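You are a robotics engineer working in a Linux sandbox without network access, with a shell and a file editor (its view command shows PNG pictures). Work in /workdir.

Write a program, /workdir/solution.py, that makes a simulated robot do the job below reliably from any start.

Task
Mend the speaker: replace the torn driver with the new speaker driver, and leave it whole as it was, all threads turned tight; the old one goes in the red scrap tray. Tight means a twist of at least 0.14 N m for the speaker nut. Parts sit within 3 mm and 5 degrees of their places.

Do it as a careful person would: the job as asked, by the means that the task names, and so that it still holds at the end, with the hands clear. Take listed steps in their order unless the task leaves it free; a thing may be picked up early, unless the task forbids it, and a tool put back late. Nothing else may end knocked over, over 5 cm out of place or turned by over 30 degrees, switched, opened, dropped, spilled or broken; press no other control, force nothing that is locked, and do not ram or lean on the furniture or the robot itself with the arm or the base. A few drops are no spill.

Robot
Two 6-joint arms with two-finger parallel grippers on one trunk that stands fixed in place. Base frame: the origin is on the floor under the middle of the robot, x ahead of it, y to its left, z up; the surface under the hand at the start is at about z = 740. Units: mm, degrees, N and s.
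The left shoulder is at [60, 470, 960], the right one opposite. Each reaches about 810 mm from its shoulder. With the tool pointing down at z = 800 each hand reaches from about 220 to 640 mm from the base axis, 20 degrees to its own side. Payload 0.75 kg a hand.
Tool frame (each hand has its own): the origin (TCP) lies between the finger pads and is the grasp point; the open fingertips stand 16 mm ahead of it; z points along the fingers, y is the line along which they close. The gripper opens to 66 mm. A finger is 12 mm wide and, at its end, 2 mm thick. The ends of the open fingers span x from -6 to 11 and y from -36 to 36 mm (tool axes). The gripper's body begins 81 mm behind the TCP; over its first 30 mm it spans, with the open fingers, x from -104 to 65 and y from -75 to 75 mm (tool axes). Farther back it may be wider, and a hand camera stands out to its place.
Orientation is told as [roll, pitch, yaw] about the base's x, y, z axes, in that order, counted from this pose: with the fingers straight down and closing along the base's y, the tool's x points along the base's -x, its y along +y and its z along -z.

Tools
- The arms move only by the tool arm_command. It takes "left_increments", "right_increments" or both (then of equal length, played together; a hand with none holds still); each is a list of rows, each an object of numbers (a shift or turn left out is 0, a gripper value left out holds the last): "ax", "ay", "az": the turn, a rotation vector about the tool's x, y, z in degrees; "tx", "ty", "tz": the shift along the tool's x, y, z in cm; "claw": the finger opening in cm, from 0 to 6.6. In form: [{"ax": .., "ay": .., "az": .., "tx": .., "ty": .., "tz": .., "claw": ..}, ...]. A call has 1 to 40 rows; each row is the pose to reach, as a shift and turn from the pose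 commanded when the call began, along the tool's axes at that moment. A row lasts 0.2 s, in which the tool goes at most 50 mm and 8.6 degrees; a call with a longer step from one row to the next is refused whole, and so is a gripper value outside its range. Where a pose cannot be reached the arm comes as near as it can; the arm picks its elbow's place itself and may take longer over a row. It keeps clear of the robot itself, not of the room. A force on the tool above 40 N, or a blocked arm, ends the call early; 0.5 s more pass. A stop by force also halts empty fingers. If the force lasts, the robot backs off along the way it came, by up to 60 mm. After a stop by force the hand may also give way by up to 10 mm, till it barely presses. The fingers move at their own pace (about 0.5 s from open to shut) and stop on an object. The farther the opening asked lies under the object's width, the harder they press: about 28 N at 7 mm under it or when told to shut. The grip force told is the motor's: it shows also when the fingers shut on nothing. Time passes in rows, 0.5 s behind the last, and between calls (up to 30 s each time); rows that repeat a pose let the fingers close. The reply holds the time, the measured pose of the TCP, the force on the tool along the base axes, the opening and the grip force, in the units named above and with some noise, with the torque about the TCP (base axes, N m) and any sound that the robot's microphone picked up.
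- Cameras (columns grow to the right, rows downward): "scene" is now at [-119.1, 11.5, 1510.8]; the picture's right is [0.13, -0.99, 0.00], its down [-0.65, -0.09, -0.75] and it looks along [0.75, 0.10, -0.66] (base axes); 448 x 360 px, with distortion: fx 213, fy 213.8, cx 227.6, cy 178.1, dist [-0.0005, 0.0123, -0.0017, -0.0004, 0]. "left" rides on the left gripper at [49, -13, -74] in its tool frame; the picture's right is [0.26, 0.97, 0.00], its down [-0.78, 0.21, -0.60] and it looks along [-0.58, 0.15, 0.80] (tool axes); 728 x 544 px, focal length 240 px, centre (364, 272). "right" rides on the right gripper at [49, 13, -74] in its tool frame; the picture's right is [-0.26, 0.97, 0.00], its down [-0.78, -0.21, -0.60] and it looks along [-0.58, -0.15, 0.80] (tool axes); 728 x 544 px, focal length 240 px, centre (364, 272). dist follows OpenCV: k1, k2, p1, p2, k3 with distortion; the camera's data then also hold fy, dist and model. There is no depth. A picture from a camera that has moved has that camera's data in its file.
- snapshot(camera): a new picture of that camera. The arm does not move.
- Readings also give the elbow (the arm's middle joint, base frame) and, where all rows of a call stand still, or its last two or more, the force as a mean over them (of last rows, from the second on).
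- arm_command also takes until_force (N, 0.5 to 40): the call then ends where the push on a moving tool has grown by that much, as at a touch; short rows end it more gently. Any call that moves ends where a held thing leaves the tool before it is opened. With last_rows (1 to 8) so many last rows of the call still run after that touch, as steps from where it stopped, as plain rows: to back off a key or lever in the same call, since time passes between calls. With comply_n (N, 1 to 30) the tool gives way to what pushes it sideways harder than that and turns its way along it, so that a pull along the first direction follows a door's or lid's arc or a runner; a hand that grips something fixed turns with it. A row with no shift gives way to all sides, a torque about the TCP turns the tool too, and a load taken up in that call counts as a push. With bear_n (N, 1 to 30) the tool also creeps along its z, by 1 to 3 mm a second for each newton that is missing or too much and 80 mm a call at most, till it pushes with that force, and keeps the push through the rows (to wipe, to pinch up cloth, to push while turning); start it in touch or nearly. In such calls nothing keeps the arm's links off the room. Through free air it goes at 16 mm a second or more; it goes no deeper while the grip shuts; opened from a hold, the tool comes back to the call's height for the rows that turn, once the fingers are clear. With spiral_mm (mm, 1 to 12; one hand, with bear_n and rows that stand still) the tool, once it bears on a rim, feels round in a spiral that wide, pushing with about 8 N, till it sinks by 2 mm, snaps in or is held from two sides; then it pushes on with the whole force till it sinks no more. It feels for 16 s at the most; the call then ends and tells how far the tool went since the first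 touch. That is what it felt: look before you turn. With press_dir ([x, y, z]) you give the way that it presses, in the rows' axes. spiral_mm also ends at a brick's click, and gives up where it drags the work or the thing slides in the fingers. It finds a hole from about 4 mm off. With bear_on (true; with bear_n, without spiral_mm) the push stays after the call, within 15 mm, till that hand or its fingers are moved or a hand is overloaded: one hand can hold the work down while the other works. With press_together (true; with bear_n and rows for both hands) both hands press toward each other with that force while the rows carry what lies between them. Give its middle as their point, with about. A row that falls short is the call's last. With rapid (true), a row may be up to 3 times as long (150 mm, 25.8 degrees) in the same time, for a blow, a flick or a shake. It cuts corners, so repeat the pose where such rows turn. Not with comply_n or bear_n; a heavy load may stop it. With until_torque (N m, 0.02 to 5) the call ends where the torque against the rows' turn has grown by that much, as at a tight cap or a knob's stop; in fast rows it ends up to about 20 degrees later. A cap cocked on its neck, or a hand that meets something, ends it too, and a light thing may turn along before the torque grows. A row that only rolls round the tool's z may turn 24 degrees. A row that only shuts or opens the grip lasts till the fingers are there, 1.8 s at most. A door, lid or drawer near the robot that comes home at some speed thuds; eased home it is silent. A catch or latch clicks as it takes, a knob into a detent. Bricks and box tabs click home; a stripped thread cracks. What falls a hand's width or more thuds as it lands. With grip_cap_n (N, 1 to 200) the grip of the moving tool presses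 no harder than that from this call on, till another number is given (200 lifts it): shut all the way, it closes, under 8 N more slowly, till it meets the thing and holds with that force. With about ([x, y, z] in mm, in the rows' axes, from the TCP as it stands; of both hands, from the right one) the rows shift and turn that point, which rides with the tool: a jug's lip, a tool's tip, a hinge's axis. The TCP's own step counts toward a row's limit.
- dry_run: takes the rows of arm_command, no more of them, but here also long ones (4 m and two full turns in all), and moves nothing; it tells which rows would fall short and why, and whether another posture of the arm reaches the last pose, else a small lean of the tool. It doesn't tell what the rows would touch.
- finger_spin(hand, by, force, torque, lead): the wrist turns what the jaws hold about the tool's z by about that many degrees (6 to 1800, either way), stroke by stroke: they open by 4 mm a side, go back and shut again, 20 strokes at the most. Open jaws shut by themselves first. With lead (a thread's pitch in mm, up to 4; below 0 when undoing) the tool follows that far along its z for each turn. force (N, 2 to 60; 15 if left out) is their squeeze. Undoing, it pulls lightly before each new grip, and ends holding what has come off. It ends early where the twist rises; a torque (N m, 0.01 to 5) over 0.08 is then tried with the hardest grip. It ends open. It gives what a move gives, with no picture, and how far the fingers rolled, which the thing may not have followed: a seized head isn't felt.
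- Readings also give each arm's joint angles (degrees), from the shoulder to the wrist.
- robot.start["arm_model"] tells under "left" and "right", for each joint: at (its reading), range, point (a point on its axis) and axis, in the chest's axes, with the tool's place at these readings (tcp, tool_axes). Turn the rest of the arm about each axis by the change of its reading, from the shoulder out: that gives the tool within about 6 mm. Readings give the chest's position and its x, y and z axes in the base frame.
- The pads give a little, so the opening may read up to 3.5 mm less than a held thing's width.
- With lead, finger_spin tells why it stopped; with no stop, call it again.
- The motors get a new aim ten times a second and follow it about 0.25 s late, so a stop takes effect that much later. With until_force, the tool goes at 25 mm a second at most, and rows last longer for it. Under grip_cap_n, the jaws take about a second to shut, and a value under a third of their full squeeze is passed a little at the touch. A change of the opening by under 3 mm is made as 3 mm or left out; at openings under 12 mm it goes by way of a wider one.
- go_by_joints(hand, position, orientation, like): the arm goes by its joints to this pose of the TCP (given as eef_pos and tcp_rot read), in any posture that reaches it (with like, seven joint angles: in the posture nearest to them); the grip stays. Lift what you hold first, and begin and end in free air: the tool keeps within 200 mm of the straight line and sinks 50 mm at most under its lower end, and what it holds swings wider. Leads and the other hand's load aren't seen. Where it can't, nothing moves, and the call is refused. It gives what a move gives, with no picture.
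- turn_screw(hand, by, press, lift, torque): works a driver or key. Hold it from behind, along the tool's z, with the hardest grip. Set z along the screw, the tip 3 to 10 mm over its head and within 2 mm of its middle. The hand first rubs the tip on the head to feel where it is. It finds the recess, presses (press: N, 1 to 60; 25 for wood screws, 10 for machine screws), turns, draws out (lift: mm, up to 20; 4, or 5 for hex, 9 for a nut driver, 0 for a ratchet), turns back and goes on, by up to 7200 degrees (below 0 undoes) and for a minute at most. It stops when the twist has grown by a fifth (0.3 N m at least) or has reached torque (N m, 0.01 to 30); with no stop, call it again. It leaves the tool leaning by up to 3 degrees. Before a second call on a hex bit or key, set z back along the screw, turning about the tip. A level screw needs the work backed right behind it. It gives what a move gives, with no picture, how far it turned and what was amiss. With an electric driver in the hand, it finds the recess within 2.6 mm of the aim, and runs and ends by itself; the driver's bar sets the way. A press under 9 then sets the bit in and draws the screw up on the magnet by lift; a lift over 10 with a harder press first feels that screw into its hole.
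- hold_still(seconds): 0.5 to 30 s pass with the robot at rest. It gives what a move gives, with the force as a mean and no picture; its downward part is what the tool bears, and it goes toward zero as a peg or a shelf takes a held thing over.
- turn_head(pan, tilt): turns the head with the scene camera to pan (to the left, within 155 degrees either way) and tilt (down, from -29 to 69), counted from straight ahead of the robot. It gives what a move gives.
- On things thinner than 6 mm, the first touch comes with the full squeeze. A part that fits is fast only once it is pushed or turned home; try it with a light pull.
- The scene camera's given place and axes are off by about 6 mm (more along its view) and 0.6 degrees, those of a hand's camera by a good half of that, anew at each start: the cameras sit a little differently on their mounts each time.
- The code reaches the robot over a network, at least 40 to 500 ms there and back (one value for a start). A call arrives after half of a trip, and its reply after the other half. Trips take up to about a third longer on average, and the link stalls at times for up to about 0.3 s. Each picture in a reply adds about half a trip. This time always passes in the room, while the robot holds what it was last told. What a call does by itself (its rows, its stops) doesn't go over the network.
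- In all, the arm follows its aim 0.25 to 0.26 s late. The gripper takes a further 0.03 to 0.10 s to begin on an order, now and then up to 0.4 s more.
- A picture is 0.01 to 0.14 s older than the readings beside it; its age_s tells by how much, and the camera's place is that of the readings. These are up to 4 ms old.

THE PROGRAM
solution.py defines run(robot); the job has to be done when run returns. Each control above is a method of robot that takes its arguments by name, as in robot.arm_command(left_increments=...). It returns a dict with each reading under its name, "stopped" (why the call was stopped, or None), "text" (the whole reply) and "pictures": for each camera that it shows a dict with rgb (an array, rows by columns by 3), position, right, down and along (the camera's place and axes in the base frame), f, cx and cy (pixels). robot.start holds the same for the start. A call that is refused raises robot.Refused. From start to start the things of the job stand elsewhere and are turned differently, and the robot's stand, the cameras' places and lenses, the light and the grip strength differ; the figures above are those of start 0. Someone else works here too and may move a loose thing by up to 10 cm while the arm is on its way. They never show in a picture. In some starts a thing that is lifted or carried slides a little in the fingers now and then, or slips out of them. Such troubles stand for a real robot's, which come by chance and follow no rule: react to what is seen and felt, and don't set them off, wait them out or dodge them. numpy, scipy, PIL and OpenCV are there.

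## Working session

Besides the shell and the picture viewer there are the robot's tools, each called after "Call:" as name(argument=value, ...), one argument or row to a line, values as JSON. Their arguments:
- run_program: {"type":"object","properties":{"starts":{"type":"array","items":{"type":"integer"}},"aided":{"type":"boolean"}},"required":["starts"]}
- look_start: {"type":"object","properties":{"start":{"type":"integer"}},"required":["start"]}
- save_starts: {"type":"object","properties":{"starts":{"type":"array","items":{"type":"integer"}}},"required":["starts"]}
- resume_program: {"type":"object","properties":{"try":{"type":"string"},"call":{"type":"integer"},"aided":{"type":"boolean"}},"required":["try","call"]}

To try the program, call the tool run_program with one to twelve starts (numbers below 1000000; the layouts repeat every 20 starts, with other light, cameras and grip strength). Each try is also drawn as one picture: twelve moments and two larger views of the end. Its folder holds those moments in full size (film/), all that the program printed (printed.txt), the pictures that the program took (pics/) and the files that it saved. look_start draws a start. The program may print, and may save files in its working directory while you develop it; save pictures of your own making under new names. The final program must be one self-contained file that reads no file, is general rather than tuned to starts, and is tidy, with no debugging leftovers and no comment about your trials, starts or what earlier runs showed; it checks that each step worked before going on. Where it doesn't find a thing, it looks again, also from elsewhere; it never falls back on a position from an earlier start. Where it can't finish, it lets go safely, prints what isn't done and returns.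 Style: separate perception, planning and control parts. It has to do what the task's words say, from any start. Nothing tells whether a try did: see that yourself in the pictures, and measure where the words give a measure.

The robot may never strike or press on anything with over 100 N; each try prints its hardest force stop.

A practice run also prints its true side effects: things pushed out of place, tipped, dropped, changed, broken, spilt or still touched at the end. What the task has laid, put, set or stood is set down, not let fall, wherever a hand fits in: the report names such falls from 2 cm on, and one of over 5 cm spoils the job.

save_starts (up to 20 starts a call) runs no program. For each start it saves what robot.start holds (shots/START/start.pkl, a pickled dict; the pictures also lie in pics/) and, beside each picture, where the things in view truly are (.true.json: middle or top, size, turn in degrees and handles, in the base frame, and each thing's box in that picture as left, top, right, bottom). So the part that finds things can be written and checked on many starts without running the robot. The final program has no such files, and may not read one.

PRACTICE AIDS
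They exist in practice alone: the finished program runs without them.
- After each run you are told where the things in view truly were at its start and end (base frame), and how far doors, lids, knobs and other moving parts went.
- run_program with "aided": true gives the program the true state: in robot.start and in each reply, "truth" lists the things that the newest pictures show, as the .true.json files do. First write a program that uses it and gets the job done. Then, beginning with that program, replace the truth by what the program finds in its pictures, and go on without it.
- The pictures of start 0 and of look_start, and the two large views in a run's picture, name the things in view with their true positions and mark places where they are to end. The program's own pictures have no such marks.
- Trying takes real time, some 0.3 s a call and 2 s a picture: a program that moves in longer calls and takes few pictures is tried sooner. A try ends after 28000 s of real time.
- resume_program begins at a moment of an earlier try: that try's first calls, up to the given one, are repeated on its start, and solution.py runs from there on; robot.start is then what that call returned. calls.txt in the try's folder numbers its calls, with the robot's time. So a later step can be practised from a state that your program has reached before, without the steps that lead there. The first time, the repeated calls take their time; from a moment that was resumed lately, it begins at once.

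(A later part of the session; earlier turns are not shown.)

```bash
cd /workdir; cat src/26_survey.py src/28_sight.py src/30_plan.py
```

```text
# =============================================================================
# Perception: keeping track of the things and of the arms' misreading
# =============================================================================

MISREADING = np.array([1.5, 1.5, 2.0, 3.0, 3.0, 2.5])    # of each joint, in degrees
DRIFT = np.array([0.012, 0.015, 0.015, 0.02, 0.02, 0.015])  # its change over a degree of travel
LEVEL = [0, 1, 5]                                        # the steps open to a thing that stands
FIT_ERROR = np.array([0.25, 0.25, 0.6, 0.4, 0.4, 0.1])   # of a match, at the thing's top


class Survey:
    """A Kalman filter over each joint's misreading and each standing thing's x, y and yaw.

    Things stand level on known heights, so each look at one also tells how the arm is misread.
    """

    def __init__(self, hands, things):
        self.hands, self.things = hands, things
        self.slots = {hand: 6 * k + np.arange(6) for k, hand in enumerate(hands)}
        self.slots.update({thing: 6 * len(hands) + 3 * k + np.arange(3) for k, thing in enumerate(things)})
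        self.doubt = np.diag(np.r_[np.tile(MISREADING ** 2, len(hands)), np.zeros(3 * len(things))])
        self.postures = {hand: hand.q.copy() for hand in hands}

    def follow(self, hand):
        """Allows for the misreading having changed with the posture."""
        travel = np.abs(hand.q - self.postures[hand])
        travel[1:5] += 0.5 * travel[1:].max()
        slot = self.slots[hand]
        self.doubt[slot, slot] += DRIFT ** 2 * travel
        self.postures[hand] = hand.q.copy()

    def carried(self, hand, point):
        """The step that each degree of misreading gives to a point that rides with the hand."""
        tool, jacobian = hand.chain.forward(hand.q + hand.offset)
        jacobian[:3] += np.radians(np.cross(jacobian[3:].T, point - tool.p).T)
        slopes = np.zeros((6, len(self.doubt)))
        slopes[:, self.slots[hand]] = jacobian
        return slopes

    def apparent(self, hand, thing):
        """How each unknown moves the thing as the hand's camera sees it."""
        slopes = -self.carried(hand, thing.pose.p)
        slopes[LEVEL, self.slots[thing]] = 1.0
        return slopes

    def spread(self, hand, thing):
        """The covariance of the step from where the camera should see the thing to where it does."""
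        slopes, errors = self.apparent(hand, thing), np.diag(FIT_ERROR)
        errors[:3, 3:] = np.radians(np.cross(errors[3:, 3:], -0.8 * thing.height * UP).T)
        return slopes @ self.doubt @ slopes.T + errors @ errors.T

    def place(self, thing, pose, error, hand=None):
        """Starts a thing afresh at a pose, which may have been told by a hand."""
        thing.pose = Pose.level(pose.p, pose.yaw)
        change = np.eye(len(self.doubt))
        change[self.slots[thing]] = self.carried(hand, pose.p)[LEVEL] if hand else 0.0
        self.doubt = change @ self.doubt @ change.T
        self.loosen(thing, error)

    def face(self, thing, yaw):
        """Of a long thing's two like ends, counts as its front the one that points nearer to yaw."""
        thing.pose = Pose.level(thing.pose.p, yaw + wrap(thing.pose.yaw - yaw, 180.0))

    def loosen(self, thing, error):
        """Allows for the thing having shifted by about error mm, and turned to match."""
        slot = self.slots[thing]
        self.doubt[slot, slot] += np.square([error, error, 0.0 if thing.round else min(0.7 * error, 20.0)])

    def swing(self, thing, pivot, angle):
        """Allows for the thing having turned by about this angle round a point."""
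        step = angle * np.r_[np.radians(np.cross(UP, thing.pose.p - pivot))[:2], 1.0]
        self.doubt[np.ix_(self.slots[thing], self.slots[thing])] += np.outer(step, step)

    def learn(self, hand, thing, match):
        """Takes in a match from the picture that this hand has just taken."""
        seen = hand.pose.inverse() @ match.pose
        total = np.zeros(len(self.doubt))
        for _ in range(3):
            slopes = self.apparent(hand, thing)
            step = thing.pose.step_to(hand.pose @ seen) + slopes @ total
            gain = self.doubt @ slopes.T @ np.linalg.inv(np.eye(6) + match.weight @ self.spread(hand, thing))
            change = gain @ (match.weight @ step + match.pull) - total
            self.shift(change)
            total += change
        self.doubt -= gain @ match.weight @ slopes @ self.doubt
        self.doubt = (self.doubt + self.doubt.T) / 2

    def shift(self, change):
        for hand in self.hands:
            hand.offset = hand.offset + change[self.slots[hand]]
        for thing in self.things:
            if thing.pose is not None:
                x, y, yaw = change[self.slots[thing]]
                thing.pose = thing.pose.moved(np.array([x, y, 0, 0, 0, yaw]))


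# =============================================================================
# Perception: looking
# =============================================================================

FAIR, SURE = 0.5, 0.72      # merits of a match: enough where a thing is expected, and anywhere
REGION = Pose((450.0, 0.0, 0.0))


class Sight:
    """Takes pictures and keeps the survey up to date with them."""

    def __init__(self, robot, survey, kit):
        self.robot, self.survey, self.kit = robot, survey, kit
        self.mounts = {hand: fit_mount(hand.side, robot.start["pictures"][hand.side], hand.opening)
                       for hand in survey.hands}
        self.boards = {}

    def picture(self, camera):
        reply = self.robot.snapshot(camera=camera)
        picture = reply["pictures"][camera]
        board = board_colour(picture["rgb"])
        if board is not None:
            self.boards[camera] = board
        return reply, picture, self.boards.get(camera, BOARD_COLOUR)

    def overview(self):
        """A view of the scene camera."""
        _, picture, board = self.picture("scene")
        return View(picture, told_pose(picture), board)

    def spot(self, view, thing, level):
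        """Looks for a thing in a view of the scene camera, and enters its rough place."""
        screens = self.kit.screens(thing)
        matches = [find(view, thing.outline, pose, [7, 7, 1, 0.3, 0.3, 0 if thing.round else 6], screens)
                   for pose in sweep(view, thing, REGION.raised(level).spun(90), 520, screens)]
        best = max(matches, key=lambda match: match.merit, default=Match(None))
        note("SPOT", thing.name, [(m.pose.p[:2].round(), round(m.pose.yaw), m.count, round(m.share, 2)) for m in matches])  # DBG
        if best.merit >= FAIR:
            self.survey.place(thing, Pose.level([*best.pose.p[:2], level], best.pose.yaw), 20.0)
        return best.merit >= FAIR

    def view(self, hand):
        """A view of a hand's camera."""
        reply, picture, board = self.picture(hand.side)
        hand.absorb_picture(picture)
        self.survey.follow(hand)
        if self.mounts[hand][1] < 0.7 and hand.held is None:
            self.mounts[hand] = max(self.mounts[hand], fit_mount(hand.side, picture, hand.opening), key=lambda fit: fit[1])
        mount = self.mounts[hand][0]
        view = View(picture, hand.pose @ mount, board, [(solid, mount.inverse()) for solid in finger_solids(hand.opening)])
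        view.raw = (picture, hand.q.copy(), reply.get("truth"))  # DBG
        return view

    def in_sight(self, hand, view, thing):
        """Poses the view by what is known now; returns what may hide the thing in it."""
        view.camera = hand.pose @ self.mounts[hand][0]
        held = [(hand.held.solid, hand.pose @ hand.hold)] if hand.held else []
        return self.kit.screens(thing) + held

    def observe(self, hand, view, thing, radius=130.0):
        """Looks for a standing thing where it should be, then round about; tells whether it was found."""
        screens, spread = self.in_sight(hand, view, thing), self.survey.spread(hand, thing)
        match = find(view, thing.outline, thing.pose, spread, screens)
        if match.merit < SURE and radius:
            wider = spread + np.diag(np.square([8, 8, 0, 0, 0, 0 if thing.round else 6]))
            others = [find(view, thing.outline, pose, wider, screens)
                      for pose in sweep(view, thing, thing.pose, radius, screens)]
            match = max([match] + [other for other in others if other.merit > max(SURE, match.merit + 0.1)],
                        key=lambda one: one.merit)
        step = thing.pose.step_to(match.pose)
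        surprise = step @ np.linalg.solve(spread, step)
        show(view, hand, thing, thing.outline, match, screens, f"step {step.round(1)} surprise {surprise:.0f}")  # DBG
        if match.merit < FAIR:
            return False
        if surprise > 40:
            self.survey.place(thing, Pose.level([*match.pose.p[:2], thing.pose.p[2]], match.pose.yaw), 20.0, hand)
        self.survey.learn(hand, thing, match)
        verify(view, hand, thing)  # DBG
        return True

    def look(self, hand, thing, radius=130.0):
        return self.observe(hand, self.view(hand), thing, radius)

    def inspect(self, hand, view):
        """Finds how the held thing lies in the fingers; tells whether it was found."""
        view.camera = self.mounts[hand][0]
        best = Match(hand.hold)
        for spread in ([1.2, 0.3, 1.2, 0.7, 1.5, 0.7], [6, 0.5, 6, 1.5, 10, 1.5]):
            match = find(view, hand.held.outline, hand.hold, spread)
            best = match if match.merit > best.merit + 0.08 else best
            if best.merit > SURE:
                break
        show(view, hand, hand.held, hand.held.outline, best, (), f"held {hand.hold.step_to(best.pose).round(1)}")  # DBG
        if best.merit >= FAIR:
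            hand.hold = best.pose
        return best.merit >= FAIR

    def part_error(self, hand, view, part):
        """How far a seated part lies from its seat: a step in the speaker's axes; None if it does not show."""
        screens = self.in_sight(hand, view, self.kit.speaker)
        seat = self.kit.where(part)
        outline = part.outline[part.outline.layer != SOLID] if part is not self.kit.grille else part.outline
        match = find(view, outline, seat, [2.5, 2.5, 6, 3, 3, 0 if part.round else 2], screens)
        error = (seat.step_to(match.pose).reshape(2, 3) @ seat.R).ravel()
        show(view, hand, part, outline, match, screens, f"part {error.round(1)}")  # DBG
        return error if match.merit >= FAIR else None

    def torn_well(self, hand, view):
        """Along the open speaker, where the torn driver sits; None if neither well shows it."""
        self.in_sight(hand, view, self.kit.speaker)
        merits = {x: find(view, TORN_TOP.at(x, DRIVER_SEAT), self.kit.speaker.pose, [2, 2, 1, 0.5, 0.5, 1]).merit
                  for x in (-WELL_X, WELL_X)}
        note("WELLS", merits)  # DBG
        best = max(merits, key=merits.get)
        return best if merits[best] > max(FAIR, merits[-best] + 0.2) else None


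# =============================================================================
# Planning: where things go
# =============================================================================

WORK_PLACE = (355.0, 95.0)      # both hands reach the speaker here
RELAY_PLACE = (330.0, 20.0)     # and small parts about here
CELL = 5.0


class Bench:
    """Where there is room on the board, from a view of the scene camera."""

    def __init__(self, view, kit):
        self.kit = kit
        x, y = np.meshgrid(np.arange(200, 680, CELL), np.arange(-330, 600, CELL), indexing="ij")
        self.cells = np.dstack([x, y, np.full(x.shape, BOARD)])
        green = cv2.medianBlur(np.uint8(view.layer_at(self.cells, SOLID) < 0.5), 5)
        _, labels, stats, _ = cv2.connectedComponentsWithStats(green)
        if len(stats) < 2:
            raise Trouble("the work board was not found")
        green = labels == 1 + stats[1:, cv2.CC_STAT_AREA].argmax()
        board = cv2.fillConvexPoly(np.zeros(x.shape, np.uint8), cv2.convexHull(np.argwhere(green)[:, ::-1].astype(np.int32)), 1)
        hidden = ~view.shows(self.cells.reshape(-1, 3), kit.screens(kit.tray)).reshape(x.shape)
        free = cv2.morphologyEx(np.uint8(green | hidden), cv2.MORPH_CLOSE, np.ones((15, 15), np.uint8)) & board
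        self.free = free & np.roll(free, -6, axis=0)    # keeps off what stands at the back

    def covered(self, footprints):
        """The cells under any of these things at these poses."""
        cover = np.zeros(self.free.shape, bool)
        for thing, pose in footprints:
            cover |= (np.abs(pose.local(self.cells)[..., :2]) <= thing.half + CELL / 2).all(axis=2)
        return np.uint8(cover)

    def place(self, thing, near, usable, footprints=(), yaws=(90.0, 0.0), margin=22.0):
        """The free place for a thing that is nearest to a point and passes a test, or None."""
        cover = self.covered([(other, other.pose) for other in self.kit.standing(thing)] + list(footprints))
        places = []
        for rank, yaw in enumerate(yaws):
            half = thing.half[::-1] if yaw else thing.half
            on_board, in_the_way = (np.ones(2 * np.ceil((half + extra) / CELL).astype(int) + 1, np.uint8) for extra in (3, margin))
            fits = cv2.erode(self.free, on_board, borderValue=0) > cv2.dilate(cover, in_the_way)
            places += [(np.linalg.norm(point[:2] - near) + 40 * rank, yaw, *point) for point in self.cells[::2, ::2][fits[::2, ::2]]]
        poses = (Pose.level(point, yaw) for _, yaw, *point in sorted(places))
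        return next((pose for pose in poses if usable(pose)), None)

    def work_place(self):
        """Where the speaker is opened: on the board, near the place that both hands reach."""
        fits = cv2.erode(self.free, np.ones((15, 39), np.uint8), borderValue=0) > 0
        if not fits.any():
            raise Trouble("there is no room on the work board")
        return Pose.level(min(self.cells[fits], key=lambda point: np.linalg.norm(point[:2] - WORK_PLACE)), 90.0)


def touches(thing, footprints, margin=10.0):
    """Does a round thing stand within margin of any of these things at these poses?"""
    return any(other.solid.gaps(pose, thing.pose.p + UP) < thing.half[0] + margin for other, pose in footprints)


def work_footprints(kit, work):
    """What has to be clear for opening the speaker: its place and the lane of the hand that holds it down."""
    return [(kit.speaker, work @ Pose((x, y, 0))) for x, y in ((5, -17), (5, 17), (-85, -17), (-85, 17))]


def skyline(kit, start, end):
    """The height of what stands near the way between two points."""
    way = np.linspace(start, end, 20)
    tops = [thing.pose.p[2] + thing.height for thing in kit.standing()
            if thing.solid.gaps(thing.pose, way * [1, 1, 0] + UP * (thing.pose.p[2] + 1)).min() < 130]
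    return max(tops + [BOARD])


# =============================================================================
# Planning: how things are gripped
# =============================================================================

OPEN = 66.0
STRETCH = 596.0     # the longest safe way from shoulder to wrist
FINGERTIP = 16.0    # how far ahead of the TCP the fingers end
BODY_POINTS = np.array([(x, y, -81) for x in np.linspace(-104, 65, 8) for y in np.linspace(-75, 75, 7)]
                       + [(x, y, -68) for x in (35, 62) for y in (-25, 0, 25)])


def grip_pose(thing, spin=0.0, lean=0.0):
    """The tool's pose in the frame of a thing that it grips."""
    return tool_pose(UP * thing.tip_z, spin, lean) @ Pose((-12 * np.sin(np.radians(lean)), 0, -FINGERTIP))


def opening_for(thing):
    return min(OPEN, thing.width + 16.0)


def finger_points(opening):
    corners = np.minimum(np.vstack(FINGER_PARTS), 42) + [0, opening / 2, 0]
    points = ((corners[:, None] + corners[None]) / 2).reshape(-1, 3)
    return np.vstack([points, points * MIRROR])


def grip_effort(kit, hand, thing, place, grip):
    """How far the wrist has to roll for a grip on a thing at a place; infinite if it cannot be done."""
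    tool = place @ grip
    if max(np.linalg.norm(hand.chain.wrist(tool.raised(rise))) for rise in (0, 70)) > STRETCH - 6:
        return np.inf
    points = tool.apply(np.vstack([BODY_POINTS, finger_points(opening_for(thing))]))
    obstacles = [other for other in kit.standing(thing, kit.tray) if other.solid.gaps(other.pose, place.p + UP) > 0]
    if (thing.solid.gaps(place, tool.apply(BODY_POINTS)).min() < 3
            or any(other.solid.gaps(other.pose, points).min() < 6 for other in obstacles)):
        return np.inf
    q = hand.chain.posture(tool)
    return abs(q[5]) if hand.chain.slack(q) > 5 and q[4] > 15 else np.inf


class Carry:
    """A plan to take a thing somewhere: the hand, its grip in the thing's frame, the place
    to go to, and by how much more a round thing is turned on the way."""

    def __init__(self, hand, thing, grip, target, spin=0.0):
        self.hand, self.thing, self.grip, self.target, self.spin = hand, thing, grip, target, spin


def plan_carry(kit, hand, thing, target, into_speaker=False):
    """A carry of a thing by this hand to a target, or None.

    On the speaker the hand stands upright, with its camera looking along it.
    """
    source = kit.where(thing)
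    spins = range(0, 360, 30) if thing.round else (0, 180)
    leans = (0,) if into_speaker else (0, 15, 25, 33, 42, 50) if thing.round else (0, 10, -10, 20, -20)
    for lean in leans:
        take, give = ({spin: grip_effort(kit, hand, thing, place, grip_pose(thing, spin, lean))
                       for spin in ((0,) if fixed else spins)}
                      for place, fixed in ((source, thing.seated), (target, into_speaker)))
        effort, first, last = min(((take[a] + give[b], a, b) for a in take for b in give if thing.round or a == b))
        if np.isfinite(effort):
            return Carry(hand, thing, grip_pose(thing, first, lean), target, last - first)
    return None


def can_take(kit, hand, thing, place):
    """Could this hand, standing upright, pick the thing up from that place?"""
    spins = range(0, 360, 45) if thing.round else (0,)
    return any(np.isfinite(grip_effort(kit, hand, thing, place, grip_pose(thing, spin))) for spin in spins)


def can_put(kit, hand, thing, place):
    """Could this hand bring the thing to that place?"""
    if hand.held is thing:
        return np.isfinite(grip_effort(kit, hand, thing, place, hand.hold.inverse()))
    if hand.held or kit.where(thing) is None or np.linalg.norm(place.p - hand.chain.shoulder) > 730:
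        return False
    return plan_carry(kit, hand, thing, place) is not None


def plan_handing(bench, hands, thing, taker, near, footprints=()):
    """A hand and a free place for it to put a thing, from where the taker can pick it up; or None."""
    kit = bench.kit
    for giver in sorted(hands, key=lambda hand: np.linalg.norm(hand.chain.shoulder[:2] - near)):
        if giver.held is thing or kit.where(thing) and can_put(kit, giver, thing, kit.where(thing)):
            place = bench.place(thing, near, lambda pose: can_take(kit, taker, thing, pose)
                                and can_put(kit, giver, thing, pose), footprints)
            if place:
                return giver, place
    return None


def viewpoint(hand, point, rise, spin=0.0):
    """A pose from which a hand's camera has a point in sight, about rise mm under the fingers."""
    way = (point - hand.chain.shoulder) * [1, 1, 0]
    distance = np.linalg.norm(way)
    back = distance - np.clip(distance, 240.0, 500.0)
    heading = np.degrees(np.arctan2(way[1], way[0]))
    return tool_pose(point - back * unit(way) + UP * rise, heading + spin * (back == 0),
                     np.degrees(np.arctan2(back, rise + 75.0)))


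def gripped_pose(thing, seen):
    """A thing's pose in the tool's frame once the fingers have centred and squared it."""
    up = unit(seen.R[:, 2] * [1, 0, 1])
    side = unit(np.cross(up, seen.R[:, 0]) if thing.round else seen.R[:, 1] * [0, 1, 0])
    return Pose(seen.p * [1, 0, 1], np.c_[np.cross(side, up), side, up])
```

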